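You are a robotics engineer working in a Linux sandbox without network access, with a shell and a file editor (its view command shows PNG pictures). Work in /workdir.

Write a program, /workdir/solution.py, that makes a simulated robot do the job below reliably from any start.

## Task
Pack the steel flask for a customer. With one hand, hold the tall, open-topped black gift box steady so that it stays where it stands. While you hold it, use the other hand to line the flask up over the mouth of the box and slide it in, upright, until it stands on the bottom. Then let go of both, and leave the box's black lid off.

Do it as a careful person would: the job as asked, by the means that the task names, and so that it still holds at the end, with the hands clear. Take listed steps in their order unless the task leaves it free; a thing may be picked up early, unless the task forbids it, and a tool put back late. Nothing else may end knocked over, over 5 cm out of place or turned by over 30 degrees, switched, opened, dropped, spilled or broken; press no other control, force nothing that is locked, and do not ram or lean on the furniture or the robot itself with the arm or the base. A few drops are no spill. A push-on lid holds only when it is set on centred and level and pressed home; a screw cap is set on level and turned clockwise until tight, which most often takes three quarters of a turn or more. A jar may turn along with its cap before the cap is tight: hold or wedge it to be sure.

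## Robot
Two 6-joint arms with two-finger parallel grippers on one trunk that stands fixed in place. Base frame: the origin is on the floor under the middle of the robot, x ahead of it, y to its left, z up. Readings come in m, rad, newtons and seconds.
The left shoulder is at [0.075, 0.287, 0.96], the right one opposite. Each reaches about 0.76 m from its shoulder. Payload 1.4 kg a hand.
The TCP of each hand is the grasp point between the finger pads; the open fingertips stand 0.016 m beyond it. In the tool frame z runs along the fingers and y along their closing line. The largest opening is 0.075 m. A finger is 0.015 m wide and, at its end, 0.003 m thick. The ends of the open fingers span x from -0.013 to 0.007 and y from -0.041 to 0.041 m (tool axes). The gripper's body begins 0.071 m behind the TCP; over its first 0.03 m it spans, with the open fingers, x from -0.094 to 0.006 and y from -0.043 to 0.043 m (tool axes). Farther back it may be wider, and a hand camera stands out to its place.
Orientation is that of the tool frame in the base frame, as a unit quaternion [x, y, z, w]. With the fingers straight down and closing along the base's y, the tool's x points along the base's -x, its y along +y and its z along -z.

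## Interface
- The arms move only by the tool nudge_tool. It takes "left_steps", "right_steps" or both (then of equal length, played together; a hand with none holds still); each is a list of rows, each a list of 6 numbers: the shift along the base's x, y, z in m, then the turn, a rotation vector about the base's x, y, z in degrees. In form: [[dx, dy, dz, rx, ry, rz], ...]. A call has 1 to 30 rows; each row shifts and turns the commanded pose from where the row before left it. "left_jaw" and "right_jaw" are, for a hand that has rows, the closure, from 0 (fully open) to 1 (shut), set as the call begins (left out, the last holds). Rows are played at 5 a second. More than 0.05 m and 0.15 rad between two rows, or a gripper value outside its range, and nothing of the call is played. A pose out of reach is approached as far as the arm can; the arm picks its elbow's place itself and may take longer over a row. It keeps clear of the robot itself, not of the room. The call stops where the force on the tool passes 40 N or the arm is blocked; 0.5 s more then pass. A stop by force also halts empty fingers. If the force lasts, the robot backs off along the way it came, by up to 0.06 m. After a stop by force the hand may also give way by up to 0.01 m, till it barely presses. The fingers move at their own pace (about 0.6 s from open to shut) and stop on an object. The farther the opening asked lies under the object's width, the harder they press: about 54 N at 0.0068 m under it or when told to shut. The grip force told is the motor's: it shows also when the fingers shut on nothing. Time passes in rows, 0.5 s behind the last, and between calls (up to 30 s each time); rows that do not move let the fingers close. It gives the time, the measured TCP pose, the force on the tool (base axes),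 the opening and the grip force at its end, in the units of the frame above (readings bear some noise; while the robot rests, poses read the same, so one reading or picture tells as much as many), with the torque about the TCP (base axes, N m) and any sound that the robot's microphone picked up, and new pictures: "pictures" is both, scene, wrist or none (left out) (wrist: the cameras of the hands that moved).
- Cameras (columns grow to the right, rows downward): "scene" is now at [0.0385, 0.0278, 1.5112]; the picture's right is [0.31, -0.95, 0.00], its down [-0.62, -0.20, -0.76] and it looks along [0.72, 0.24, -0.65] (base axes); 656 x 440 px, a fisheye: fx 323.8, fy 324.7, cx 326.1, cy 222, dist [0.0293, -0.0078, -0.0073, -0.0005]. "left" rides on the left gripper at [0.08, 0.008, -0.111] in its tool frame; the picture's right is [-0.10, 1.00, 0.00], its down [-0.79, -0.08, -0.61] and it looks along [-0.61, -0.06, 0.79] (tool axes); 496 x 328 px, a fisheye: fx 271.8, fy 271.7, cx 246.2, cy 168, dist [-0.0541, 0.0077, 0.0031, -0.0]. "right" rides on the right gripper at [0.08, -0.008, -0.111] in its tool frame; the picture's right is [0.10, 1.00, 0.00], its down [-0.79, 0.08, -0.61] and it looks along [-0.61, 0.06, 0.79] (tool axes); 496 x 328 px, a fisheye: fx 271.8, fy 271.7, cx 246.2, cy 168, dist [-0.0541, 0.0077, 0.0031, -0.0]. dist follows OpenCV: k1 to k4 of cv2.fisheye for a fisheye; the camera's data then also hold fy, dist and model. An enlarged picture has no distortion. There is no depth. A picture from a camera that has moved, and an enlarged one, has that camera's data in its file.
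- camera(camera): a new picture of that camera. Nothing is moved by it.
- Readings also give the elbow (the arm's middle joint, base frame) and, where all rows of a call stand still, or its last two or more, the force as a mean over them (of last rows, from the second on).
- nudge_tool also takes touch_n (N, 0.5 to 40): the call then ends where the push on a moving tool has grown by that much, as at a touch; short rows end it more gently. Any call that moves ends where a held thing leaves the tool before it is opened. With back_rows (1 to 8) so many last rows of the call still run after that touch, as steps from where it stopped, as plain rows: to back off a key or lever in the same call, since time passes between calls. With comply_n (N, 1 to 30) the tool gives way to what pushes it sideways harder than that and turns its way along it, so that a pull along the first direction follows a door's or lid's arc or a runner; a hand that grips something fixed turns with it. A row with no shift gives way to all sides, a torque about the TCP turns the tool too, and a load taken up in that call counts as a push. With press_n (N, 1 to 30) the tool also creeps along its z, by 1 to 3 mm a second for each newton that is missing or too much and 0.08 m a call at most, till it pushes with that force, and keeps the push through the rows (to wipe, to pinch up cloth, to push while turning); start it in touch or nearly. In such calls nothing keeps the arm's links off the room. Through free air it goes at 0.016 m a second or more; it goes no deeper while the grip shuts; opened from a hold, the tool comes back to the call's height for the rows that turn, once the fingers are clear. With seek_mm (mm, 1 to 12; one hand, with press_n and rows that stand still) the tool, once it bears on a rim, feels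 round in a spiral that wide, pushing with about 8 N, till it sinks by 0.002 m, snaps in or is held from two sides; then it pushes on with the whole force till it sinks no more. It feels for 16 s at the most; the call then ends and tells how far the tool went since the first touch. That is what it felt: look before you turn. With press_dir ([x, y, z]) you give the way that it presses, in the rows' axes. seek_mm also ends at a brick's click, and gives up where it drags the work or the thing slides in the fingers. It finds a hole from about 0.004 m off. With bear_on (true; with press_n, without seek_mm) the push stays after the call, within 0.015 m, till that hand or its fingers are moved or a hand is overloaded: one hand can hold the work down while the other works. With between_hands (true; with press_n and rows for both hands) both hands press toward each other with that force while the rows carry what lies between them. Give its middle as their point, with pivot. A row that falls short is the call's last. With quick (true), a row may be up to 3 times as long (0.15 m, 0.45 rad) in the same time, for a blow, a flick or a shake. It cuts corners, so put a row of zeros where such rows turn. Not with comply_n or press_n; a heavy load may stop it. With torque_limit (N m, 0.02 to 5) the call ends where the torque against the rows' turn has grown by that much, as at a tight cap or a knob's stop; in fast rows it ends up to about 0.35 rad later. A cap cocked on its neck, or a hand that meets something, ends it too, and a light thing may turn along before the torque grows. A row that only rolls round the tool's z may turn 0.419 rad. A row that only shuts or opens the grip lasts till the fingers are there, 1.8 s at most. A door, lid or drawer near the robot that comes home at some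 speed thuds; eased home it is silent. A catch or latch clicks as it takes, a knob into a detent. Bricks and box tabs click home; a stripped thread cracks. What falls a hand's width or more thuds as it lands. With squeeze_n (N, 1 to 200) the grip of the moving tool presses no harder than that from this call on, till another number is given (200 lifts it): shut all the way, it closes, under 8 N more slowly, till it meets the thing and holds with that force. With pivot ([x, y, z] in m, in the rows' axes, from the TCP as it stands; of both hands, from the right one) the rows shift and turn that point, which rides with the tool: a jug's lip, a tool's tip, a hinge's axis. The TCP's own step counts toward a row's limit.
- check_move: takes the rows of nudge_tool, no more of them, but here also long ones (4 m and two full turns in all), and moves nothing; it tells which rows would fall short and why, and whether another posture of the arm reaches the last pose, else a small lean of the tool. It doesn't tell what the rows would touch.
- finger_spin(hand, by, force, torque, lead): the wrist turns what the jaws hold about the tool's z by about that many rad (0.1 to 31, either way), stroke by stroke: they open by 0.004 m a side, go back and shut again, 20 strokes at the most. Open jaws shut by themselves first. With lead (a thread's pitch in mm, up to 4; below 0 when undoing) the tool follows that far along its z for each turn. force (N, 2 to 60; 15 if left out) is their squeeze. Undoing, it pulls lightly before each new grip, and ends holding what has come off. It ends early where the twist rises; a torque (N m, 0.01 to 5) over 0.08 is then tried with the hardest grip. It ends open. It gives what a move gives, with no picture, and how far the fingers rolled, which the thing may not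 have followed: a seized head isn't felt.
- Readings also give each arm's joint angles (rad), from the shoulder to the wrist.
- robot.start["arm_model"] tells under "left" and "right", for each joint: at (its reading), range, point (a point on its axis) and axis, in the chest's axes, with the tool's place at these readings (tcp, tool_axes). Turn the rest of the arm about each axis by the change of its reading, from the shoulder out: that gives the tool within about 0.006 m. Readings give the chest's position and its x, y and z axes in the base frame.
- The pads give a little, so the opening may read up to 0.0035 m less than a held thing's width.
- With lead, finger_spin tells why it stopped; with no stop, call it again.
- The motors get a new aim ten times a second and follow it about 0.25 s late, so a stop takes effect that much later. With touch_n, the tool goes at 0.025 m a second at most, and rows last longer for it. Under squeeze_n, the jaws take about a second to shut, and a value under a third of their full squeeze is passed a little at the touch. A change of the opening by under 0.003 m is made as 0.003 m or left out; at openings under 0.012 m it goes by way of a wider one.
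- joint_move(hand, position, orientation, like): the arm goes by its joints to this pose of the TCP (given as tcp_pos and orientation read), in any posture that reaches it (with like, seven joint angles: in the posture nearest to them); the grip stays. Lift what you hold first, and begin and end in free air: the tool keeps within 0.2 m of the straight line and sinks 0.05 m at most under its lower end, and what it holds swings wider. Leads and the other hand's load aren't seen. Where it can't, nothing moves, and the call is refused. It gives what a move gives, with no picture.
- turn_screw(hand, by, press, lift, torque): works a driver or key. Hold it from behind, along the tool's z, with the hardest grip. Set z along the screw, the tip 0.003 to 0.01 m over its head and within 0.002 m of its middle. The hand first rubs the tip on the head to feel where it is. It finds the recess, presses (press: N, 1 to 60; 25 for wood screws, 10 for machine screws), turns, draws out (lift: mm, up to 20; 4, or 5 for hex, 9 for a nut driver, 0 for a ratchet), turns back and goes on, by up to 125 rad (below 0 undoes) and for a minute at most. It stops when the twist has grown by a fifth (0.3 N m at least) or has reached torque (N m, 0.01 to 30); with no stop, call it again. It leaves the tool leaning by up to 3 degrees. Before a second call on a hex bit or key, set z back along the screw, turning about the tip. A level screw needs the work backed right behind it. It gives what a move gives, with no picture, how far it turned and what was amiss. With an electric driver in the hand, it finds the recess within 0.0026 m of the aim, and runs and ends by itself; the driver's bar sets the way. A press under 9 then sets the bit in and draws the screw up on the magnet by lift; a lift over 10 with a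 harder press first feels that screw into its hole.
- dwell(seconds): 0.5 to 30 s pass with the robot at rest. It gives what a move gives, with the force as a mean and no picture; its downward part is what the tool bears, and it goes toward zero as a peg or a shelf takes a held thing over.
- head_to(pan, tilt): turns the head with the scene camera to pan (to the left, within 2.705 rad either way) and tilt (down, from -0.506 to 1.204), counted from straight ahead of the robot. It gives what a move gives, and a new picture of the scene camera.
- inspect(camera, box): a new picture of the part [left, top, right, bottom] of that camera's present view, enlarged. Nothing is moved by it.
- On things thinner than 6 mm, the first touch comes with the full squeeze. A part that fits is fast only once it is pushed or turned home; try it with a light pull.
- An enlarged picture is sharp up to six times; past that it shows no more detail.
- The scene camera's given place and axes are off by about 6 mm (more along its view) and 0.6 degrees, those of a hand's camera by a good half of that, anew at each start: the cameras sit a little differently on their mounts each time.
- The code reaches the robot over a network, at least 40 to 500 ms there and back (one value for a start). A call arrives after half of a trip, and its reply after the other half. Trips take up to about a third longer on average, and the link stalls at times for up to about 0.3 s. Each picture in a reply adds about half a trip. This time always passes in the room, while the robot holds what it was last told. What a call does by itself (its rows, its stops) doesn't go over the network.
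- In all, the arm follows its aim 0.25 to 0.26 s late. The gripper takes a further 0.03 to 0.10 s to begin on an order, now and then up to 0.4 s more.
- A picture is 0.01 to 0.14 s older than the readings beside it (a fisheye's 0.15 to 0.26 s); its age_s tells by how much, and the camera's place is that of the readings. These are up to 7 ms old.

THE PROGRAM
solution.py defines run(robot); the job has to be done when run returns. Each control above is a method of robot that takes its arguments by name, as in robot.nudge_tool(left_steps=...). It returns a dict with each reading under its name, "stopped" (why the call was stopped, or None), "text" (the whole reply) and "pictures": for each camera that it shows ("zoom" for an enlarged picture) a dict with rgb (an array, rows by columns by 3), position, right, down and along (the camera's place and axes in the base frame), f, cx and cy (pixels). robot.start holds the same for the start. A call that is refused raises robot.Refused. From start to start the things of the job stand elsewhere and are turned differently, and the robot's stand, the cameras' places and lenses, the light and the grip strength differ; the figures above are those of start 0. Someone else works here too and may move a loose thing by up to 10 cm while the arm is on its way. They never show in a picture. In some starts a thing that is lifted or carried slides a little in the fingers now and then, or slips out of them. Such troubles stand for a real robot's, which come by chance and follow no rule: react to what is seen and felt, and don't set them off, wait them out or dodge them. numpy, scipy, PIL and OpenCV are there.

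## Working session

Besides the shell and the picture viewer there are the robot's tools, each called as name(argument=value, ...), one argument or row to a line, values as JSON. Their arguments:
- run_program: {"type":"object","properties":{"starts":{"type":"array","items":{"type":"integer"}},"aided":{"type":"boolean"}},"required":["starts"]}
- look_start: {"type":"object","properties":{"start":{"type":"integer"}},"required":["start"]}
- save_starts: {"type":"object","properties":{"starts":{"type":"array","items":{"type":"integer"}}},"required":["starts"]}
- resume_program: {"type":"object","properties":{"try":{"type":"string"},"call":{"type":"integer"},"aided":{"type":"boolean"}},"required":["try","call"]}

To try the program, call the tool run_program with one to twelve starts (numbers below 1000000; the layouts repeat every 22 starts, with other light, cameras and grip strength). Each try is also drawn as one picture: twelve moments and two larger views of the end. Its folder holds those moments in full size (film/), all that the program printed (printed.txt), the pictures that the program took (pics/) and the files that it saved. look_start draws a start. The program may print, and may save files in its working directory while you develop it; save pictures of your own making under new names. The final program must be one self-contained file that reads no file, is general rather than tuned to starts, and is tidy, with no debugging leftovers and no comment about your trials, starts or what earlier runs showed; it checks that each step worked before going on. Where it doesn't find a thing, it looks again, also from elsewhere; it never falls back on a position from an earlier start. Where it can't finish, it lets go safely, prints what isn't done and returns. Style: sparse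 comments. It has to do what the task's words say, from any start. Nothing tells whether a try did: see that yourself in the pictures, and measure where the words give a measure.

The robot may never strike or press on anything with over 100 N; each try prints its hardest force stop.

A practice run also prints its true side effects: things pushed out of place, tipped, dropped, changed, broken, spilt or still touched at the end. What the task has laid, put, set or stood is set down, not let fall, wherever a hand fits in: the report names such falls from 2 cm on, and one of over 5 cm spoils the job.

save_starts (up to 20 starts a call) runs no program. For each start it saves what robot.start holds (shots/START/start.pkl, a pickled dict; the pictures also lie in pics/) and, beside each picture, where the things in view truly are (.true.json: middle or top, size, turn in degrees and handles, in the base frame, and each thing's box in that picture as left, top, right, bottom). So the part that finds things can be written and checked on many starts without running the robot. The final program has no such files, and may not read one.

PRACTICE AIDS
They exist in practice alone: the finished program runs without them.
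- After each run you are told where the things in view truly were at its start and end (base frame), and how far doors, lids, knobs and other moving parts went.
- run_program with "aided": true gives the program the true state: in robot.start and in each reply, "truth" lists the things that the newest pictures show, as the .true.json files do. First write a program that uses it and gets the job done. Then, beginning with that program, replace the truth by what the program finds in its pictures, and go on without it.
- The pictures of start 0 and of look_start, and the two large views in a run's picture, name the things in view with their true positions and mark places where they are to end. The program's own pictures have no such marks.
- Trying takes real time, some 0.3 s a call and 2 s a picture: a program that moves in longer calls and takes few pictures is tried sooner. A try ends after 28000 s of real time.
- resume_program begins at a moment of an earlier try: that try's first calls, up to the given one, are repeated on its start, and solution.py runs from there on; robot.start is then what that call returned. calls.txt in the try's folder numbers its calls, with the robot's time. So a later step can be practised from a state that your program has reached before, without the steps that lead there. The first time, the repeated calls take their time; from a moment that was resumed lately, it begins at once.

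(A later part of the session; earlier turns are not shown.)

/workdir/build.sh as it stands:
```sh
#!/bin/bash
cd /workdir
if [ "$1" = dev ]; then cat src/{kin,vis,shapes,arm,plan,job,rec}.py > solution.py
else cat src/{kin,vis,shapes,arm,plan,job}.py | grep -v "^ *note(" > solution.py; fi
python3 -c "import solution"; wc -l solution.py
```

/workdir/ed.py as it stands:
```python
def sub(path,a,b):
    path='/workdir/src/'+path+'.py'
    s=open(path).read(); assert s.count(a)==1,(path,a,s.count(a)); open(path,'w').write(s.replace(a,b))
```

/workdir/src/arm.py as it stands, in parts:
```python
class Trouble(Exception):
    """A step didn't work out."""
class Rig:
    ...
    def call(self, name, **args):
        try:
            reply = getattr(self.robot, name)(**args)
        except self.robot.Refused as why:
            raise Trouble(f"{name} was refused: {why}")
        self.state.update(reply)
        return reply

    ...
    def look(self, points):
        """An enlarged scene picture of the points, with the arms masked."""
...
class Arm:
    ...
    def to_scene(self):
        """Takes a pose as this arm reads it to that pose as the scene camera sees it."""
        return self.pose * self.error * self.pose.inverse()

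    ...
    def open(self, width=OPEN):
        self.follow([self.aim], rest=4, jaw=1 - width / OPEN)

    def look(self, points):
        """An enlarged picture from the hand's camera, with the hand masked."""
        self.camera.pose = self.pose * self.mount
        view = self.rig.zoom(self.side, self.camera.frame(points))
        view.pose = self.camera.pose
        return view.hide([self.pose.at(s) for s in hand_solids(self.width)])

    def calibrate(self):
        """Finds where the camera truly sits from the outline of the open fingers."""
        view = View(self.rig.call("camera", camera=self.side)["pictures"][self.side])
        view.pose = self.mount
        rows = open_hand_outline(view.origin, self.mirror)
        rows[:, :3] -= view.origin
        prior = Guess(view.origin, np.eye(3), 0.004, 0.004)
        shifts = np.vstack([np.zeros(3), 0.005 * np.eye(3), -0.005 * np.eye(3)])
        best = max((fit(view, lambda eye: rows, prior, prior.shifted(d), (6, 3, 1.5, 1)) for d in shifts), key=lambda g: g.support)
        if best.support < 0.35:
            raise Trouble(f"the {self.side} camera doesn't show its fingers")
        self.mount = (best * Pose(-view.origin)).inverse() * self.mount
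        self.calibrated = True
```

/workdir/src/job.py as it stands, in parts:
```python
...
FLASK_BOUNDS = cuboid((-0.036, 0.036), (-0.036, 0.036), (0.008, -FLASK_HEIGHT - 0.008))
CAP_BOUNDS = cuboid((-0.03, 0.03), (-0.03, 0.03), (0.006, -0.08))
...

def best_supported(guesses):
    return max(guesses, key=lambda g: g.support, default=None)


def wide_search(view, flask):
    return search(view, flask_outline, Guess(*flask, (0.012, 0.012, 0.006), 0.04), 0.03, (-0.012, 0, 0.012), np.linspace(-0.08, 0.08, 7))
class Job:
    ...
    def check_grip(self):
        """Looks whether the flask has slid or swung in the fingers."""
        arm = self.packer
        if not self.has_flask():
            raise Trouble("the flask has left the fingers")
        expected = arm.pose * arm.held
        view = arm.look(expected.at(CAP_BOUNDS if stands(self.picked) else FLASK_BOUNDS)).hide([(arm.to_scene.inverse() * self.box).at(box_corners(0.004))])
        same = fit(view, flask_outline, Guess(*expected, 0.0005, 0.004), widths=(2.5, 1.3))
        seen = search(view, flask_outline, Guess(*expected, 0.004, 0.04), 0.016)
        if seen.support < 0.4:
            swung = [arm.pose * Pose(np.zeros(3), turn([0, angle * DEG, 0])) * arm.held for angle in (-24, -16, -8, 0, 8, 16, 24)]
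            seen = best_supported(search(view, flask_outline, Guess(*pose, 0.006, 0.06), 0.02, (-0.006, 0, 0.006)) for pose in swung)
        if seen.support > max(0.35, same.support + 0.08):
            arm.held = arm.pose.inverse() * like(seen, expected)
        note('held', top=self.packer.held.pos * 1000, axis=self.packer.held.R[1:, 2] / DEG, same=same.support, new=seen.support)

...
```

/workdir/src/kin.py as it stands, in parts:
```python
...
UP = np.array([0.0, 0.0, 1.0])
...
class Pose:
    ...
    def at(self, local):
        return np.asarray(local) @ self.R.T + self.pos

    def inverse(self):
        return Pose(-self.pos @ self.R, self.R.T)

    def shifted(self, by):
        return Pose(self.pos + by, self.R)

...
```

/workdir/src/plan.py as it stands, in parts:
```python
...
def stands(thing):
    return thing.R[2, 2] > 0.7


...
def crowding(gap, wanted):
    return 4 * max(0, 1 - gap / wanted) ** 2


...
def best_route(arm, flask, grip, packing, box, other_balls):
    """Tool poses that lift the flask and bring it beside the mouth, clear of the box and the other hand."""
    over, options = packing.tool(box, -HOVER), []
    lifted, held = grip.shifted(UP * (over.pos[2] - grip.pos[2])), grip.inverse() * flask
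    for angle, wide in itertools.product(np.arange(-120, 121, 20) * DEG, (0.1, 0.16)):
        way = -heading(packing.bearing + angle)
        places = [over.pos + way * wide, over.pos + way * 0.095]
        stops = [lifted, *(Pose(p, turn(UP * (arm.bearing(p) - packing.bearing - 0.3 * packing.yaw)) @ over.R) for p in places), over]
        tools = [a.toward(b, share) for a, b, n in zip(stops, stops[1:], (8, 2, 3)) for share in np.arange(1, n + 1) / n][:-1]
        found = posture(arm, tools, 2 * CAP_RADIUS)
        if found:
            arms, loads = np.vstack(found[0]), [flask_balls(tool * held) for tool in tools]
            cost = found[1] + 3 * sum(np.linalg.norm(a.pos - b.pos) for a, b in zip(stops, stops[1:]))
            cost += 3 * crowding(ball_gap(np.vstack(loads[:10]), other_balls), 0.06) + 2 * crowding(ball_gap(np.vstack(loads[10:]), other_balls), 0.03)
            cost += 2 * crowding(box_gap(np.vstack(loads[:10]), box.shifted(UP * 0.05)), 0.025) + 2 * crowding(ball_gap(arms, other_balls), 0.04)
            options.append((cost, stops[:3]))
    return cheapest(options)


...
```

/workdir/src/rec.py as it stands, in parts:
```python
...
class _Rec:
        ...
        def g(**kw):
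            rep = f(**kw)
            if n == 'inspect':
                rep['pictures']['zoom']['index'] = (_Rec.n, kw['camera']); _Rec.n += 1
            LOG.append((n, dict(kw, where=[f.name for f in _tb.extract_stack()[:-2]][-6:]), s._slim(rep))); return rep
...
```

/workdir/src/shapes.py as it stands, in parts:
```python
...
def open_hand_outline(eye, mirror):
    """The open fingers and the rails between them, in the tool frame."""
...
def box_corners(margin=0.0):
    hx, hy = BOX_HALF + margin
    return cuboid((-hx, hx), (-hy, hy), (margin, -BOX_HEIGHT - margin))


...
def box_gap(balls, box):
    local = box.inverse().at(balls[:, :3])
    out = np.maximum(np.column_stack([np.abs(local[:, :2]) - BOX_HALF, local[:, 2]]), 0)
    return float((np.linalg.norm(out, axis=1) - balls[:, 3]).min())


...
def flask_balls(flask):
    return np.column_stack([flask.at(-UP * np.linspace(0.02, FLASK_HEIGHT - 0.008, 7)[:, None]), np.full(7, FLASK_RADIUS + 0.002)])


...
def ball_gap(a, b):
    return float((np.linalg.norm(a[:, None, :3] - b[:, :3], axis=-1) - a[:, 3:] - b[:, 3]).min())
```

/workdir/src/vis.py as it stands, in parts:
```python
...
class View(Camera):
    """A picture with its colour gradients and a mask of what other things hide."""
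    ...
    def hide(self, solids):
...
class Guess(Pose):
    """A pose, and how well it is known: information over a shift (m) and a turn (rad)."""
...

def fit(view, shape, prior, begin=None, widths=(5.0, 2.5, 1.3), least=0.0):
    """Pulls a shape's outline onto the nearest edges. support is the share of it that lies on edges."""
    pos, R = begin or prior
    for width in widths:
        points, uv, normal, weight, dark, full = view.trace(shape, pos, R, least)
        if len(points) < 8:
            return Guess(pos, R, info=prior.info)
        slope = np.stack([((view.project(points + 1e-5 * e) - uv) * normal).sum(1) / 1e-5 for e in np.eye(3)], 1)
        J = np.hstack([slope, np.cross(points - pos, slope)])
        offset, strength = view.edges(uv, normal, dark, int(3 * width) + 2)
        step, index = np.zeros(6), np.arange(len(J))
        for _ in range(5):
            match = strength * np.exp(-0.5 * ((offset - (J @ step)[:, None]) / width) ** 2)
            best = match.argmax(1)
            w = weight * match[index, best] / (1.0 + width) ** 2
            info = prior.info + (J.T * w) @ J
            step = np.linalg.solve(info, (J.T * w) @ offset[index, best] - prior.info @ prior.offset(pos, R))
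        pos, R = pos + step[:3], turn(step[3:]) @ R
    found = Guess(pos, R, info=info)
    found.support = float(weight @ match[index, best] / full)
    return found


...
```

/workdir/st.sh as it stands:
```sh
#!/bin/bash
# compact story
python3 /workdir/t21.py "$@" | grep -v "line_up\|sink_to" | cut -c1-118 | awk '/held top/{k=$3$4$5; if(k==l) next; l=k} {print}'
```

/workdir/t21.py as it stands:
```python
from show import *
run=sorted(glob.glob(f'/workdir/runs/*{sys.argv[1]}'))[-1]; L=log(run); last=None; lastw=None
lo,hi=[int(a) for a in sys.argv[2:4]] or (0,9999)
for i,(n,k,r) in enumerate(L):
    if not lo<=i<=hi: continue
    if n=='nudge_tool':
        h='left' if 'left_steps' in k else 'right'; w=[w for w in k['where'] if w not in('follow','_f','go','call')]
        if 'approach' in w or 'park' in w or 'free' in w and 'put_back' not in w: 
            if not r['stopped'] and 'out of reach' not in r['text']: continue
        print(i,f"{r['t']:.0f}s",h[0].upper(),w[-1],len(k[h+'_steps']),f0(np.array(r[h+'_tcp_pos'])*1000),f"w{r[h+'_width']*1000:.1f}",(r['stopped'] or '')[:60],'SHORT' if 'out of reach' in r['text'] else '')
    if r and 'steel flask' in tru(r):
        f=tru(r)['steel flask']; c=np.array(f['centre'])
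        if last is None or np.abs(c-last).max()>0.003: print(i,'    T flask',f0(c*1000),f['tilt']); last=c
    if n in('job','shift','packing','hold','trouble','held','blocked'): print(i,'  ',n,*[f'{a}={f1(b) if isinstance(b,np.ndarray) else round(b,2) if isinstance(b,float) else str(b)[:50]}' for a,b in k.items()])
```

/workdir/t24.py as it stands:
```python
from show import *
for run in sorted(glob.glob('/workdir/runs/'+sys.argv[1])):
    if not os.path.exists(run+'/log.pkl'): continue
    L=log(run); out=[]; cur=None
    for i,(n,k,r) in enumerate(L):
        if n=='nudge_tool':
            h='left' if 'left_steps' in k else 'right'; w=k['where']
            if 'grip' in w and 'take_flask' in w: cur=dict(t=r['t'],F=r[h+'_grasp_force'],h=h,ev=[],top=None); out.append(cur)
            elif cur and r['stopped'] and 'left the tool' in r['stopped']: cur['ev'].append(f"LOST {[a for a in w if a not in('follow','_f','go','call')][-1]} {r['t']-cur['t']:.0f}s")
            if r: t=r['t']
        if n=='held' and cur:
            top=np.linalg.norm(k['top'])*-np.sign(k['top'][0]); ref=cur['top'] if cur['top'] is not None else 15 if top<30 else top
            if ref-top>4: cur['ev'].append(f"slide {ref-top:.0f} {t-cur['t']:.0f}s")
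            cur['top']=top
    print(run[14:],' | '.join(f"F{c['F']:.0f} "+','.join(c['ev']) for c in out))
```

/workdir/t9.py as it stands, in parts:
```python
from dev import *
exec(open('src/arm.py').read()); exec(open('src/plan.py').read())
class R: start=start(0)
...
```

View /workdir/pics/m.png

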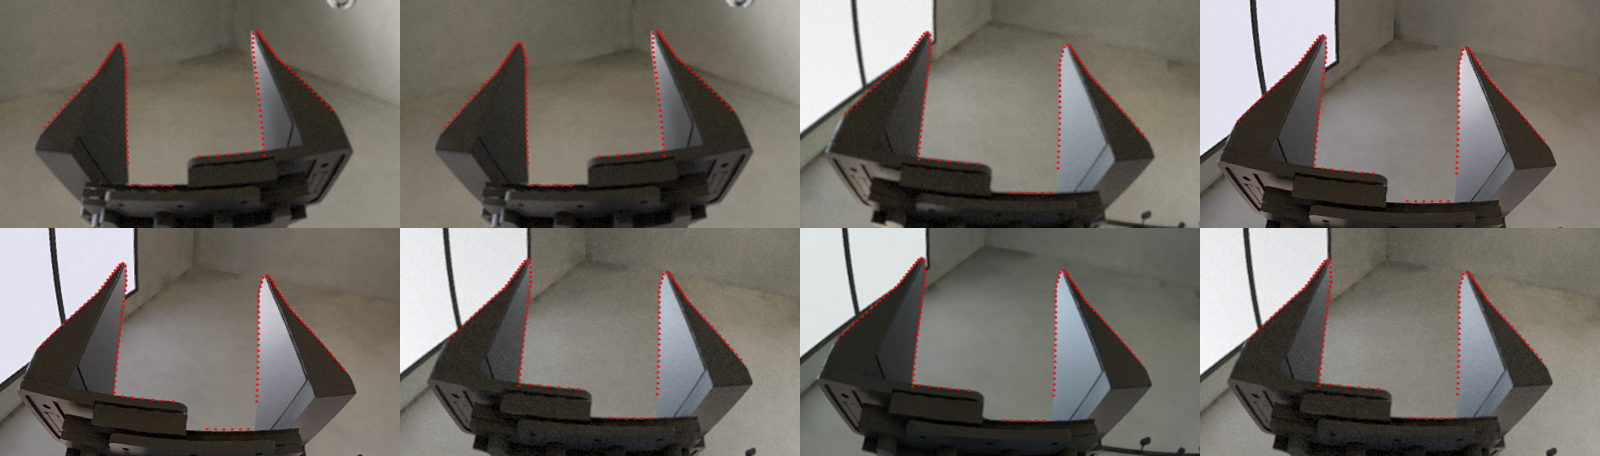

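```bash
cd /workdir && python3 - <<'E'
from ed import *
s=open('src/arm.py').read()
i=s.index('    def calibrate(self):')
s=s[:i]+'''    def calibrate(self):
        """Finds where the camera truly sits from the outline of the open fingers, seen against two backgrounds."""
        eye, fits = self.mount.pos, []
        rows = open_hand_outline(eye, self.mirror)
        rows[:, :3] -= eye
        prior, shifts = Guess(eye, np.eye(3), 0.004, 0.004), np.diag([0.005, 0.005, 0.008])
        for reply in (self.rig.robot.start, self.rig.call("camera", camera=self.side)):
            view = View(reply["pictures"][self.side])
            view.pose = self.mount
            fits += [fit(view, lambda _: rows, prior, prior.shifted(d), (6, 3, 1.5, 1)) for d in (0, *shifts, *-shifts)]
        best = best_supported(fits)
        if best.support < 0.35:
            raise Trouble(f"the {self.side} camera doesn't show its fingers")
        self.mount = (best * Pose(-eye)).inverse() * self.mount
        self.calibrated = True
'''
open('src/arm.py','w').write(s)
sub('job','''def best_supported(guesses):
    return max(guesses, key=lambda g: g.support, default=None)


''','')
sub('vis','''def fit(view, shape''','''def best_supported(guesses):
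    return max(guesses, key=lambda g: g.support, default=None)


def fit(view, shape''')
sub('job','''        view = arm.look(expected.at(CAP_BOUNDS if stands(self.picked) else FLASK_BOUNDS)).hide([(arm.to_scene.inverse() * self.box).at(box_corners(0.004))])
''','''        view = arm.look(expected.at(CAP_BOUNDS if stands(self.picked) else FLASK_BOUNDS))
        view.hide([(arm.to_scene.inverse() * self.box).at(box_corners(0.004))])
''')
sub('plan','''            cost += 3 * crowding(ball_gap(np.vstack(loads[:10]), other_balls), 0.06) + 2 * crowding(ball_gap(np.vstack(loads[10:]), other_balls), 0.03)
            cost += 2 * crowding(box_gap(np.vstack(loads[:10]), box.shifted(UP * 0.05)), 0.025) + 2 * crowding(ball_gap(arms, other_balls), 0.04)
''','''            cost += 3 * crowding(ball_gap(early, other_balls), 0.06) + 2 * crowding(ball_gap(late, other_balls), 0.03)
            cost += 2 * crowding(box_gap(early, box.shifted(UP * 0.05)), 0.025) + 2 * crowding(ball_gap(arms, other_balls), 0.04)
''')
sub('plan','''            arms, loads = np.vstack(found[0]), [flask_balls(tool * held) for tool in tools]
''','''            loads = [flask_balls(tool * held) for tool in tools]
            arms, early, late = np.vstack(found[0]), np.vstack(loads[:10]), np.vstack(loads[10:])
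''')
E
./build.sh dev
```

```text
1495 solution.py
```

run_program(
  starts=[1100,1101,1102,1103,1104,1105,1106,1107,1108,1109,1110,1112],
  aided=true,
)

```text
start 1100: the program ran to its end; ended at 131 s after 80 calls; force stops 0; side effects: none; picture: runs/022_start1100/film.png
truly, at the start (base frame, m): tall gift box middle [0.619, -0.17, 0.896], turned -99.0 degrees; steel flask middle [0.429, 0.184, 0.901], turned -168.0 degrees; tall gift box inside top [0.619, -0.17, 0.809], turned -99.0 degrees; black box lid middle [0.546, -0.275, 0.829], turned -97.0 degrees; souvenir stamp middle [0.694, 0.044, 0.847], turned -87.0 degrees; ink pad lid middle [0.684, -0.065, 0.823], turned to -0.0 degrees (shut 0.0, open 120.0)
truly, at the end (base frame, m): tall gift box middle [0.619, -0.17, 0.896], turned -99.0 degrees; steel flask middle [0.621, -0.167, 0.903], turned -164.0 degrees; tall gift box inside top [0.619, -0.17, 0.809], turned -99.0 degrees; black box lid middle [0.546, -0.275, 0.829], turned -97.0 degrees; glass pen middle [0.592, 0.48, 0.837], turned -97.0 degrees; parcel scale tare button middle [0.604, -0.454, 0.827], slid to -0.0 (shut 0.0, open 0.002); pen box middle [0.592, 0.48, 0.825], turned -97.0 degrees; pen box lid middle [0.592, 0.48, 0.818], turned -97.0 degrees; glass pen middle [0.601, 0.525, 0.837], turned -97.0 degrees; pen box middle [0.599, 0.525, 0.825], turned -97.0 degrees; pen box lid middle [0.599, 0.525, 0.818], turned -97.0 degrees; glass pen middle [0.605, 0.57, 0.837], turned -97.0 degrees; pen box middle [0.607, 0.569, 0.825], turned -97.0 degrees; pen box lid middle [0.607, 0.569, 0.818], turned -97.0 degrees; nib guard middle [0.674, 0.516, 0.839], turned -97.0 degrees; glass pen middle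 [0.605, 0.617, 0.837], turned -97.0 degrees
truly, parts that move: ink pad lid turns from 0 (shut) to 120 (open) degrees: -0 at the start, -0 to -0 on the way, -0 at the end; parcel scale tare button slides from 0 (shut) to 2 (open) mm: -0 at the start, -0 to -0 on the way, -0 at the end; print key slides from 0 (shut) to 3 (open) mm: -0 at the start, -0 to -0 on the way, -0 at the end; printer power switch slides from 0 (shut) to 10 (open) mm: 0 at the start, 0 to 0 on the way, 0 at the end; printer lid turns from 0 (shut) to 105 (open) degrees: -0 at the start, -0 to -0 on the way, -0 at the end; bath start key slides from 0 (shut) to 3 (open) mm: -0 at the start, -0 to -0 on the way, -0 at the end
The flask stands in the box.

start 1101: the program ran to its end; ended at 129 s after 85 calls; force stops 0; side effects: none; picture: runs/022_start1101/film.png
truly, at the start (base frame, m): tall gift box middle [0.566, 0.037, 0.896], turned 52.0 degrees; steel flask middle [0.523, 0.228, 0.901], turned -114.0 degrees; black box lid middle [0.592, -0.159, 0.83], turned -84.0 degrees; souvenir stamp middle [0.667, 0.185, 0.847], turned -74.0 degrees; writing board middle [0.664, 0.306, 0.809], turned -88.0 degrees; pen box middle [0.471, 0.588, 0.826], turned -84.0 degrees; glass pen middle [0.471, 0.588, 0.838], turned -84.0 degrees; pen box lid middle [0.471, 0.588, 0.819], turned -84.0 degrees; ink pad lid middle [0.68, 0.076, 0.824], turned to -0.0 degrees (shut 0.0, open 120.0); ink pad middle [0.683, 0.076, 0.814], turned -84.0 degrees; writing board middle [0.654, 0.45, 0.809], turned -81.0 degrees
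truly, at the end (base frame, m): tall gift box middle [0.564, 0.035, 0.896], turned 51.0 degrees; steel flask middle [0.572, 0.039, 0.903], turned -137.0 degrees; glass pen middle [0.471, 0.588, 0.838], turned -84.0 degrees; pen box middle [0.471, 0.588, 0.826], turned -84.0 degrees; pen box lid middle [0.471, 0.588, 0.819], turned -84.0 degrees; ink bottle cap middle [0.655, 0.631, 0.955], turned -74.0 degrees; glass pen middle [0.47, 0.633, 0.838], turned -84.0 degrees; pen box middle [0.468, 0.633, 0.826], turned -84.0 degrees; pen box lid middle [0.468, 0.633, 0.819], turned -84.0 degrees; ink bottle middle [0.655, 0.631, 0.925], turned -74.0 degrees; nib guard middle [0.543, 0.641, 0.84], turned -84.0 degrees; ink bottle cap middle [0.639, 0.691, 0.955], turned -56.0 degrees; price card middle [0.64, 0.724, 1.01], turned -87.0 degrees; glass pen middle [0.464, 0.678, 0.838], turned -84.0 degrees; card holder middle [0.642, 0.724, 1.001], turned -87.0 degrees; pen box middle [0.466, 0.678, 0.826], turned -84.0 degrees
truly, parts that move: ink pad lid turns from 0 (shut) to 120 (open) degrees: -0 at the start, -0 to -0 on the way, -0 at the end; parcel scale tare button slides from 0 (shut) to 2 (open) mm: -0 at the start, -0 to -0 on the way, -0 at the end; printer power switch slides from 0 (shut) to 10 (open) mm: 0 at the start, 0 to 0 on the way, 0 at the end; bath start key slides from 0 (shut) to 3 (open) mm: -0 at the start, -0 to -0 on the way, -0 at the end; bath timer dial turns from 0 (shut) to 180 (open) degrees: 0 at the start, 0 to 0 on the way, 0 at the end; print key slides from 0 (shut) to 3 (open) mm: -0 at the start, -0 to -0 on the way, -0 at the end; printer lid turns from 0 (shut) to 105 (open) degrees: -0 at the start, -0 to -0 on the way,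 -0 at the end; bath lid turns from 0 (shut) to 105 (open) degrees: -0 at the start, -0 to -0 on the way, -0 at the end
The flask stands in the box.

start 1102: the program ran to its end; ended at 146 s after 84 calls; force stops 0; side effects: none; picture: runs/022_start1102/film.png
truly, at the start (base frame, m): tall gift box middle [0.408, -0.16, 0.888], turned 70.0 degrees; steel flask middle [0.382, 0.002, 0.893], turned -180.0 degrees; tall gift box inside top [0.408, -0.16, 0.801], turned 70.0 degrees; black box lid middle [0.503, -0.231, 0.821], turned -90.0 degrees; ink pad lid middle [0.615, -0.006, 0.815], turned to -0.0 degrees (shut 0.0, open 120.0); souvenir stamp middle [0.613, 0.104, 0.839], turned -80.0 degrees; ink pad middle [0.618, -0.006, 0.806], turned -90.0 degrees
truly, at the end (base frame, m): tall gift box middle [0.407, -0.16, 0.888], turned 70.0 degrees; steel flask middle [0.412, -0.156, 0.895], turned 170.0 degrees; ink bottle cap middle [0.648, 0.549, 0.946], turned -80.0 degrees; glass pen middle [0.461, 0.525, 0.829], turned -90.0 degrees; price card middle [0.643, 0.643, 1.001], turned -93.0 degrees; pen box middle [0.461, 0.525, 0.817], turned -90.0 degrees; glass pen middle [0.465, 0.57, 0.829], turned -90.0 degrees; ink bottle cap middle [0.639, 0.61, 0.946], turned -62.0 degrees; card holder middle [0.645, 0.643, 0.992], turned -93.0 degrees; pen box lid middle [0.461, 0.525, 0.81], turned -90.0 degrees; ink bottle middle [0.648, 0.549, 0.916], turned -80.0 degrees; pen box middle [0.463, 0.57, 0.817], turned -90.0 degrees; pen box lid middle [0.463, 0.57, 0.81], turned -90.0 degrees; glass pen middle [0.464, 0.615, 0.829], turned -90.0 degrees; price card middle [0.582, 0.636, 0.884], turned -90.0 degrees; black box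 lid middle [0.503, -0.231, 0.821], turned -90.0 degrees
truly, parts that move: ink pad lid turns from 0 (shut) to 120 (open) degrees: -0 at the start, -0 to -0 on the way, -0 at the end; parcel scale tare button slides from 0 (shut) to 2 (open) mm: -0 at the start, -0 to -0 on the way, -0 at the end; print key slides from 0 (shut) to 3 (open) mm: -0 at the start, -0 to -0 on the way, -0 at the end; printer power switch slides from 0 (shut) to 10 (open) mm: 0 at the start, 0 to 0 on the way, 0 at the end; bath start key slides from 0 (shut) to 3 (open) mm: -0 at the start, -0 to -0 on the way, -0 at the end; bath timer dial turns from 0 (shut) to 180 (open) degrees: 0 at the start, 0 to 0 on the way, 0 at the end
The flask stands in the box.

start 1103: the program ran to its end; ended at 255 s after 156 calls; force stops 0; side effects: none; picture: runs/022_start1103/film.png
truly, at the start (base frame, m): tall gift box middle [0.5, -0.054, 0.885], turned -18.0 degrees; steel flask middle [0.452, 0.195, 0.89], turned 144.0 degrees; tall gift box inside top [0.5, -0.054, 0.799], turned -18.0 degrees; souvenir stamp middle [0.684, 0.172, 0.836], turned -77.0 degrees
truly, at the end (base frame, m): tall gift box middle [0.5, -0.053, 0.885], turned -15.0 degrees; steel flask middle [0.506, -0.058, 0.892], turned 74.0 degrees; glass pen middle [0.508, 0.584, 0.826], turned -87.0 degrees; pen box middle [0.508, 0.584, 0.814], turned -87.0 degrees; pen box lid middle [0.508, 0.584, 0.808], turned -87.0 degrees; glass pen middle [0.509, 0.629, 0.826], turned -87.0 degrees; ink bottle cap middle [0.693, 0.618, 0.943], turned -77.0 degrees; pen box middle [0.507, 0.629, 0.814], turned -87.0 degrees; pen box lid middle [0.507, 0.629, 0.808], turned -87.0 degrees;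 nib guard middle [0.582, 0.633, 0.829], turned -87.0 degrees; glass pen middle [0.505, 0.674, 0.826], turned -87.0 degrees; price card middle [0.683, 0.712, 0.999], turned -90.0 degrees; ink bottle middle [0.693, 0.618, 0.914], turned -77.0 degrees; ink bottle cap middle [0.681, 0.679, 0.943], turned -59.0 degrees; pen box middle [0.507, 0.674, 0.814], turned -87.0 degrees; card holder middle [0.685, 0.712, 0.989], turned -90.0 degrees
truly, parts that move: ink pad lid turns from 0 (shut) to 120 (open) degrees: -0 at the start, -0 to -0 on the way, -0 at the end; parcel scale tare button slides from 0 (shut) to 2 (open) mm: -0 at the start, -0 to -0 on the way, -0 at the end; printer power switch slides from 0 (shut) to 10 (open) mm: 0 at the start, 0 to 0 on the way, 0 at the end; bath start key slides from 0 (shut) to 3 (open) mm: -0 at the start, -0 to -0 on the way, -0 at the end; bath timer dial turns from 0 (shut) to 180 (open) degrees: 0 at the start, 0 to 0 on the way, 0 at the end; print key slides from 0 (shut) to 3 (open) mm: -0 at the start, -0 to -0 on the way, -0 at the end
Trouble: stopped in row 7 (left hand): the held thing left the tool; the commanded pose is now the measured one
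The flask stands in the box.

start 1104: the program ran to its end; ended at 148 s after 80 calls; force stops 0; side effects: none; picture: runs/022_start1104/film.png
truly, at the start (base frame, m): tall gift box middle [0.586, 0.007, 0.882], turned -139.0 degrees; steel flask middle [0.388, 0.106, 0.887], turned 136.0 degrees; black box lid middle [0.596, -0.174, 0.815], turned -85.0 degrees; souvenir stamp middle [0.676, 0.17, 0.833], turned -75.0 degrees; ink pad lid middle [0.688, 0.06, 0.809], turned to -0.0 degrees (shut 0.0, open 120.0); ink pad middle [0.691, 0.06, 0.8], turned -85.0 degrees
truly, at the end (base frame, m): tall gift box middle [0.587, 0.005, 0.882], turned -139.0 degrees; steel flask middle [0.595, 0.011, 0.889], turned 120.0 degrees; glass pen middle [0.488, 0.576, 0.823], turned -85.0 degrees; pen box middle [0.488, 0.576, 0.811], turned -85.0 degrees; ink bottle cap middle [0.672, 0.616, 0.94], turned -75.0 degrees; pen box lid middle [0.488, 0.576, 0.804], turned -85.0 degrees; glass pen middle [0.488, 0.621, 0.823], turned -85.0 degrees; pen box middle [0.486, 0.621, 0.811], turned -85.0 degrees; price card middle [0.659, 0.709, 0.996], turned -88.0 degrees; pen box lid middle [0.486, 0.621, 0.804], turned -85.0 degrees; ink bottle cap middle [0.658, 0.676, 0.94], turned -57.0 degrees; nib guard middle [0.56, 0.627, 0.826], turned -85.0 degrees; ink bottle middle [0.672, 0.616, 0.91], turned -75.0 degrees; card holder middle [0.661, 0.709, 0.986], turned -88.0 degrees; glass pen middle [0.483, 0.666, 0.823], turned -85.0 degrees; pen box middle [0.485, 0.666, 0.811], turned -85.0 degrees
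truly, parts that move: ink pad lid turns from 0 (shut) to 120 (open) degrees: -0 at the start, -0 to -0 on the way, -0 at the end; parcel scale tare button slides from 0 (shut) to 2 (open) mm: -0 at the start, -0 to -0 on the way, -0 at the end; printer power switch slides from 0 (shut) to 10 (open) mm: 0 at the start, 0 to 0 on the way, 0 at the end; bath start key slides from 0 (shut) to 3 (open) mm: -0 at the start, -0 to -0 on the way, -0 at the end; print key slides from 0 (shut) to 3 (open) mm: -0 at the start, -0 to -0 on the way, -0 at the end; bath timer dial turns from 0 (shut) to 180 (open) degrees: 0 at the start, 0 to 0 on the way, 0 at the end; bath lid turns from 0 (shut) to 105 (open) degrees: -0 at the start, -0 to -0 on the way, -0 at the end
The flask stands in the box.

start 1105: the program ran to its end; ended at 211 s after 127 calls; force stops 0; side effects: none; picture: runs/022_start1105/film.png
truly, at the start (base frame, m): tall gift box middle [0.506, -0.036, 0.889], turned -110.0 degrees; steel flask middle [0.514, 0.16, 0.894], turned -174.0 degrees; black box lid middle [0.537, -0.249, 0.823], turned -87.0 degrees; souvenir stamp middle [0.628, 0.092, 0.84], turned -77.0 degrees; ink pad lid middle [0.636, -0.018, 0.817], turned to -0.0 degrees (shut 0.0, open 120.0); writing board middle [0.631, 0.213, 0.802], turned -91.0 degrees; ink pad middle [0.639, -0.017, 0.807], turned -87.0 degrees; pen box middle [0.452, 0.504, 0.819], turned -87.0 degrees; glass pen middle [0.452, 0.504, 0.83], turned -87.0 degrees; pen box lid middle [0.452, 0.504, 0.812], turned -87.0 degrees; writing board middle [0.628, 0.358, 0.802], turned -84.0 degrees
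truly, at the end (base frame, m): tall gift box middle [0.507, -0.037, 0.889], turned -110.0 degrees; steel flask middle [0.509, -0.04, 0.896], turned 164.0 degrees; ink bottle cap middle [0.638, 0.538, 0.948], turned -77.0 degrees; price card middle [0.627, 0.632, 1.003], turned -90.0 degrees; glass pen middle [0.452, 0.504, 0.83], turned -87.0 degrees; card holder middle [0.629, 0.632, 0.993], turned -90.0 degrees; ink bottle cap middle [0.625, 0.599, 0.948], turned -59.0 degrees; pen box middle [0.452, 0.504, 0.819], turned -87.0 degrees; glass pen middle [0.453, 0.549, 0.83], turned -87.0 degrees; pen box lid middle [0.452, 0.504, 0.812], turned -87.0 degrees; ink bottle middle [0.638, 0.538, 0.918], turned -77.0 degrees; pen box middle [0.451, 0.549, 0.819], turned -87.0 degrees; glass pen middle [0.45, 0.594, 0.83], turned -87.0 degrees; price card middle [0.567, 0.621, 0.886], turned -87.0 degrees; pen box lid middle [0.451, 0.549, 0.812], turned -87.0 degrees; acrylic riser middle [0.658, 0.61, 0.929], turned -87.0 degrees
truly, parts that move: ink pad lid turns from 0 (shut) to 120 (open) degrees: -0 at the start, -0 to -0 on the way, -0 at the end; parcel scale tare button slides from 0 (shut) to 2 (open) mm: -0 at the start, -0 to -0 on the way, -0 at the end; bath start key slides from 0 (shut) to 3 (open) mm: -0 at the start, -0 to -0 on the way, -0 at the end; printer power switch slides from 0 (shut) to 10 (open) mm: 0 at the start, 0 to 0 on the way, 0 at the end; bath timer dial turns from 0 (shut) to 180 (open) degrees: 0 at the start, 0 to 0 on the way, 0 at the end; print key slides from 0 (shut) to 3 (open) mm: -0 at the start, -0 to -0 on the way, -0 at the end; bath lid turns from 0 (shut) to 105 (open) degrees: -0 at the start, -0 to -0 on the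 way, -0 at the end
Trouble: stopped in row 4 (left hand): the held thing left the tool; the commanded pose is now the measured one
The flask stands in the box.

start 1106: the program ran to its end; ended at 163 s after 99 calls; force stops 0; side effects: none; picture: runs/022_start1106/film.png
truly, at the start (base frame, m): tall gift box middle [0.503, -0.049, 0.896], turned 80.0 degrees; steel flask middle [0.475, 0.052, 0.901], turned -72.0 degrees; tall gift box inside top [0.503, -0.049, 0.81], turned 80.0 degrees; black box lid middle [0.639, -0.235, 0.829], turned -95.0 degrees
truly, at the end (base frame, m): tall gift box middle [0.505, -0.049, 0.896], turned 79.0 degrees; steel flask middle [0.507, -0.045, 0.903], turned -60.0 degrees; black box lid middle [0.639, -0.235, 0.829], turned -95.0 degrees; parcel scale tare button middle [0.701, -0.412, 0.827], slid to -0.0 (shut 0.0, open 0.002); glass pen middle [0.669, 0.521, 0.837], turned -95.0 degrees; pen box middle [0.669, 0.521, 0.825], turned -95.0 degrees
truly, parts that move: parcel scale tare button slides from 0 (shut) to 2 (open) mm: -0 at the start, -0 to -0 on the way, -0 at the end; ink pad lid turns from 0 (shut) to 120 (open) degrees: -0 at the start, -0 to -0 on the way, -0 at the end
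The flask stands in the box.

start 1107: the program ran to its end; ended at 138 s after 89 calls; force stops 0; side effects: none; picture: runs/022_start1107/film.png
truly, at the start (base frame, m): tall gift box middle [0.501, -0.045, 0.887], turned -178.0 degrees; steel flask middle [0.574, 0.059, 0.892], turned 142.0 degrees; black box lid middle [0.493, -0.286, 0.82], turned -97.0 degrees; ink pad lid middle [0.632, -0.077, 0.814], turned to -0.0 degrees (shut 0.0, open 120.0); souvenir stamp middle [0.643, 0.033, 0.838], turned -87.0 degrees; ink pad middle [0.635, -0.077, 0.805], turned -97.0 degrees; writing board middle [0.668, 0.151, 0.8], turned -101.0 degrees; pen box middle [0.543, 0.469, 0.816], turned -97.0 degrees
truly, at the end (base frame, m): tall gift box middle [0.502, -0.046, 0.887], turned -179.0 degrees; steel flask middle [0.512, -0.046, 0.894], turned 93.0 degrees; glass pen middle [0.543, 0.469, 0.828], turned -97.0 degrees; pen box middle [0.543, 0.469, 0.816], turned -97.0 degrees; glass pen middle [0.552, 0.514, 0.828], turned -97.0 degrees; pen box lid middle [0.543, 0.469, 0.809], turned -97.0 degrees; pen box middle [0.55, 0.514, 0.816], turned -97.0 degrees; pen box lid middle [0.55, 0.514, 0.809], turned -97.0 degrees; glass pen middle [0.557, 0.559, 0.828], turned -97.0 degrees; ink bottle cap middle [0.732, 0.47, 0.945], turned -87.0 degrees; black box lid middle [0.493, -0.286, 0.82], turned -97.0 degrees; pen box middle [0.559, 0.558, 0.816], turned -97.0 degrees; nib guard middle [0.625, 0.505, 0.831], turned -97.0 degrees; price card middle [0.739, 0.564, 1.001], turned -100.0 degrees; pen box lid middle [0.559, 0.558, 0.809], turned -97.0 degrees; ink bottle cap middle [0.73, 0.532, 0.945], turned -69.0 degrees
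truly, parts that move: ink pad lid turns from 0 (shut) to 120 (open) degrees: -0 at the start, -0 to -0 on the way, -0 at the end; parcel scale tare button slides from 0 (shut) to 2 (open) mm: -0 at the start, -0 to -0 on the way, -0 at the end; bath start key slides from 0 (shut) to 3 (open) mm: -0 at the start, -0 to -0 on the way, -0 at the end; bath timer dial turns from 0 (shut) to 180 (open) degrees: 0 at the start, 0 to 0 on the way, 0 at the end; printer power switch slides from 0 (shut) to 10 (open) mm: 0 at the start, 0 to 0 on the way, 0 at the end; bath lid turns from 0 (shut) to 105 (open) degrees: -0 at the start, -0 to -0 on the way, -0 at the end; print key slides from 0 (shut) to 3 (open) mm: -0 at the start, -0 to -0 on the way, -0 at the end
The flask stands in the box.

start 1108: the program ran to its end; ended at 141 s after 84 calls; force stops 0; side effects: none; picture: runs/022_start1108/film.png
truly, at the start (base frame, m): tall gift box middle [0.446, 0.009, 0.89], turned 165.0 degrees; steel flask middle [0.454, 0.196, 0.895], turned -68.0 degrees; tall gift box inside top [0.446, 0.009, 0.804], turned 165.0 degrees; black box lid middle [0.55, -0.219, 0.823], turned -83.0 degrees; souvenir stamp middle [0.62, 0.127, 0.841], turned -73.0 degrees; writing board middle [0.616, 0.247, 0.803], turned -87.0 degrees; parcel scale tare button middle [0.649, -0.378, 0.821], slid to -0.0 (shut 0.0, open 0.002); pen box middle [0.419, 0.527, 0.819], turned -83.0 degrees; glass pen middle [0.419, 0.527, 0.831], turned -83.0 degrees; pen box lid middle [0.419, 0.527, 0.812], turned -83.0 degrees; ink pad lid middle [0.635, 0.018, 0.817], turned to -0.0 degrees (shut 0.0, open 120.0); writing board middle [0.603, 0.392, 0.803], turned -80.0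 degrees; ink pad middle [0.638, 0.019, 0.808], turned -83.0 degrees
truly, at the end (base frame, m): tall gift box middle [0.445, 0.009, 0.89], turned 167.0 degrees; steel flask middle [0.455, 0.009, 0.897], turned -127.0 degrees; ink bottle cap middle [0.602, 0.573, 0.948], turned -73.0 degrees; price card middle [0.586, 0.666, 1.003], turned -86.0 degrees; glass pen middle [0.419, 0.527, 0.831], turned -83.0 degrees; ink bottle cap middle [0.586, 0.633, 0.948], turned -55.0 degrees; card holder middle [0.588, 0.666, 0.994], turned -86.0 degrees; pen box middle [0.419, 0.527, 0.819], turned -83.0 degrees; ink bottle middle [0.602, 0.573, 0.918], turned -73.0 degrees; glass pen middle [0.417, 0.572, 0.831], turned -83.0 degrees; pen box lid middle [0.419, 0.527, 0.812], turned -83.0 degrees; pen box middle [0.415, 0.572, 0.819], turned -83.0 degrees; acrylic riser middle [0.618, 0.646, 0.93], turned -83.0 degrees; price card middle [0.526, 0.651, 0.886], turned -83.0 degrees; ink bottle middle [0.586, 0.633, 0.918], turned -55.0 degrees; glass pen middle [0.411, 0.617, 0.831], turned -83.0 degrees
truly, parts that move: parcel scale tare button slides from 0 (shut) to 2 (open) mm: -0 at the start, -0 to -0 on the way, -0 at the end; ink pad lid turns from 0 (shut) to 120 (open) degrees: -0 at the start, -0 to -0 on the way, -0 at the end; bath start key slides from 0 (shut) to 3 (open) mm: -0 at the start, -0 to -0 on the way, -0 at the end; bath timer dial turns from 0 (shut) to 180 (open) degrees: 0 at the start, 0 to 0 on the way, 0 at the end; printer power switch slides from 0 (shut) to 10 (open) mm: 0 at the start, 0 to 0 on the way, 0 at the end; print key slides from 0 (shut) to 3 (open) mm: -0 at the start, -0 to -0 on the way, -0 at the end
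The flask stands in the box.

start 1109: the program ran to its end; ended at 130 s after 91 calls; force stops 0; side effects: none; picture: runs/022_start1109/film.png
truly, at the start (base frame, m): tall gift box middle [0.422, -0.143, 0.879], turned -120.0 degrees; steel flask middle [0.453, 0.191, 0.884], turned -25.0 degrees; tall gift box inside top [0.422, -0.143, 0.793], turned -120.0 degrees; black box lid middle [0.507, -0.25, 0.812], turned -94.0 degrees; ink pad lid middle [0.634, -0.033, 0.806], turned to -0.0 degrees (shut 0.0, open 120.0); ink pad middle [0.637, -0.033, 0.797], turned -94.0 degrees; parcel scale middle [0.664, -0.376, 0.8], turned -94.0 degrees; souvenir stamp middle [0.639, 0.077, 0.83], turned -84.0 degrees; coin middle [0.716, -0.124, 0.791], turned -94.0 degrees; coin middle [0.726, -0.155, 0.792], turned -94.0 degrees
truly, at the end (base frame, m): tall gift box middle [0.423, -0.144, 0.879], turned -120.0 degrees; steel flask middle [0.429, -0.141, 0.886], turned -60.0 degrees; glass pen middle [0.516, 0.507, 0.82], turned -94.0 degrees; pen box middle [0.516, 0.507, 0.808], turned -94.0 degrees; glass pen middle [0.522, 0.552, 0.82], turned -94.0 degrees; ink bottle cap middle [0.704, 0.518, 0.937], turned -84.0 degrees; pen box lid middle [0.516, 0.507, 0.801], turned -94.0 degrees; black box lid middle [0.507, -0.25, 0.812], turned -94.0 degrees; pen box middle [0.52, 0.552, 0.808], turned -94.0 degrees; price card middle [0.705, 0.612, 0.992], turned -97.0 degrees; card holder middle [0.707, 0.612, 0.983], turned -97.0 degrees; pen box lid middle [0.52, 0.552, 0.801], turned -94.0 degrees; ink bottle cap middle [0.699, 0.58, 0.937], turned -66.0 degrees; glass pen middle [0.524, 0.597, 0.82], turned -94.0 degrees; nib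 guard middle [0.595, 0.547, 0.822], turned -94.0 degrees; pen box middle [0.526, 0.597, 0.808], turned -94.0 degrees
truly, parts that move: ink pad lid turns from 0 (shut) to 120 (open) degrees: -0 at the start, -0 to -0 on the way, -0 at the end; parcel scale tare button slides from 0 (shut) to 2 (open) mm: -0 at the start, -0 to -0 on the way, -0 at the end; printer power switch slides from 0 (shut) to 10 (open) mm: 0 at the start, 0 to 0 on the way, 0 at the end; print key slides from 0 (shut) to 3 (open) mm: -0 at the start, -0 to -0 on the way, -0 at the end; bath timer dial turns from 0 (shut) to 180 (open) degrees: 0 at the start, 0 to 0 on the way, 0 at the end
The flask stands in the box.

start 1110: the program ran to its end; ended at 171 s after 80 calls; force stops 0; side effects: none; picture: runs/022_start1110/film.png
truly, at the start (base frame, m): tall gift box middle [0.405, -0.056, 0.888], turned -40.0 degrees; steel flask middle [0.421, 0.213, 0.893], turned 69.0 degrees; black box lid middle [0.555, -0.271, 0.821], turned -88.0 degrees; ink pad lid middle [0.659, -0.042, 0.815], turned to -0.0 degrees (shut 0.0, open 120.0); ink pad middle [0.662, -0.042, 0.806], turned -88.0 degrees; souvenir stamp middle [0.652, 0.068, 0.839], turned -78.0 degrees
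truly, at the end (base frame, m): tall gift box middle [0.409, -0.058, 0.888], turned -37.0 degrees; steel flask middle [0.416, -0.065, 0.895], turned -2.0 degrees; glass pen middle [0.484, 0.482, 0.829], turned -88.0 degrees; ink bottle cap middle [0.67, 0.514, 0.946], turned -78.0 degrees; pen box middle [0.484, 0.482, 0.817], turned -88.0 degrees; glass pen middle [0.486, 0.528, 0.829], turned -88.0 degrees; price card middle [0.662, 0.607, 1.001], turned -91.0 degrees; pen box lid middle [0.484, 0.482, 0.81], turned -88.0 degrees; card holder middle [0.664, 0.607, 0.992], turned -91.0 degrees; pen box middle [0.484, 0.528, 0.817], turned -88.0 degrees; ink bottle cap middle [0.659, 0.574, 0.946], turned -60.0 degrees; glass pen middle [0.483, 0.573, 0.829], turned -88.0 degrees; pen box lid middle [0.484, 0.528, 0.81], turned -88.0 degrees; nib guard middle [0.559, 0.531, 0.831], turned -88.0 degrees; price card middle [0.601, 0.597, 0.884], turned -88.0 degrees; ink bottle middle [0.67, 0.514, 0.916], turned -78.0 degrees
truly, parts that move: ink pad lid turns from 0 (shut) to 120 (open) degrees: -0 at the start, -0 to -0 on the way, -0 at the end; bath start key slides from 0 (shut) to 3 (open) mm: -0 at the start, -0 to -0 on the way, -0 at the end
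The flask stands in the box.

start 1112: the program ran to its end; ended at 134 s after 94 calls; force stops 0; side effects: none; picture: runs/022_start1112/film.png
truly, at the start (base frame, m): tall gift box middle [0.411, -0.296, 0.883], turned 177.0 degrees; steel flask middle [0.528, 0.136, 0.888], turned -83.0 degrees; tall gift box inside top [0.411, -0.296, 0.797], turned 177.0 degrees; black box lid middle [0.539, -0.341, 0.816], turned -95.0 degrees; souvenir stamp middle [0.677, -0.017, 0.834], turned -85.0 degrees
truly, at the end (base frame, m): tall gift box middle [0.412, -0.293, 0.883], turned 177.0 degrees; steel flask middle [0.424, -0.29, 0.89], turned -157.0 degrees; black box lid middle [0.539, -0.341, 0.816], turned -95.0 degrees; glass pen middle [0.562, 0.416, 0.824], turned -95.0 degrees; glass pen middle [0.57, 0.46, 0.824], turned -95.0 degrees; pen box middle [0.562, 0.416, 0.812], turned -95.0 degrees; parcel scale tare button middle [0.603, -0.517, 0.814], slid to -0.0 (shut 0.0, open 0.002); pen box middle [0.568, 0.461, 0.812], turned -95.0 degrees; glass pen middle [0.573, 0.505, 0.824], turned -95.0 degrees; pen box lid middle [0.562, 0.416, 0.805], turned -95.0 degrees; pen box lid middle [0.568, 0.461, 0.805], turned -95.0 degrees; pen box middle [0.575, 0.505, 0.812], turned -95.0 degrees; price card middle [0.754, 0.517, 0.997], turned -98.0 degrees; glass pen middle [0.571, 0.553, 0.824], turned -95.0 degrees; pen box lid middle [0.575, 0.505, 0.805], turned -95.0 degrees; card holder middle [0.756, 0.517, 0.987], turned -98.0 degrees
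truly, parts that move: parcel scale tare button slides from 0 (shut) to 2 (open) mm: -0 at the start, -0 to -0 on the way, -0 at the end; ink pad lid turns from 0 (shut) to 120 (open) degrees: -0 at the start, -0 to -0 on the way, -0 at the end; print key slides from 0 (shut) to 3 (open) mm: -0 at the start, -0 to -0 on the way, -0 at the end; printer power switch slides from 0 (shut) to 10 (open) mm: 0 at the start, 0 to 0 on the way, 0 at the end
The flask stands in the box.
```

```bash
cd /workdir; cp -r src bak/src_v5; cat t29.py; python3 t29.py 'runs/022_*'; python3 t24.py 'runs/022_*'; ./st.sh 022_start1106 | cut -c1-170 | head -70
```

```text
from show import *
for run in sorted(glob.glob('/workdir/runs/'+sys.argv[1])):
    L=log(run); z=None; out=''
    for i,(n,k,r) in enumerate(L):
        if n=='packing': pk=k
        if n=='held': top=np.linalg.norm(k['top'])
        if n=='end': way=k['way']
        if n=='nudge_tool' and 'open_on_flask' in k['where'] and 'pack' in k['where']:
            out=f"p{pk['pitch']:.0f} y{pk['yaw']+pk['swing']:.0f} g{top:.0f} way{way:.0f} drop {1000*(z-zb-.007):.0f}"
        if r and 'steel flask' in tru(r): z=tru(r)['steel flask']['centre'][2]
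        if r and 'tall gift box' in tru(r): zb=tru(r)['tall gift box']['centre'][2]
    if out: print(run[14:],out)
0     T flask [475 52 901] 0
16    job cost=0.61 arm=left
17    hold skew=0.0 pitch=16.0 depth=0.03
49 60s R grip 9 [492 -75 968] w63.2  
55    packing cost=0.61 bearing=-39.22 yaw=0.0 pitch=15.0 lean=0.0 swing=0.0
74 80s L grip 9 [474 53 980] w46.4  
78 82s L take_weight 7 [472 52 1004] w46.4  
78     T flask [471 52 923] 1
82    held top=[-13.6 -0.1 -2.2] axis=[0.2 -14.3] same=0.69 new=0.7
83 88s L carry 20 [512 38 1181] w46.4  
83     T flask [511 38 1101] 0
93 92s L carry 10 [504 -50 1183] w46.4  
93     T flask [503 -50 1102] 0
106     T flask [503 -50 1098] 1
108     T flask [503 -50 1091] 1
112     T flask [504 -52 1075] 2
127     T flask [506 -52 1083] 1
131     T flask [503 -50 1080] 1
150     T flask [505 -50 1085] 0
163 116s L enter 8 [510 -49 1135] w46.4  
163     T flask [506 -51 1054] 1
177     T flask [505 -47 1030] 1
190     T flask [505 -46 995] 0
195     T flask [503 -45 965] 1
200     T flask [506 -45 933] 0
205     T flask [505 -44 909] 0
217 137s L open 5 [508 -44 989] w52.3  
217     T flask [507 -45 903] 0
219 139s L pack 5 [507 -45 1020] w52.3  
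```

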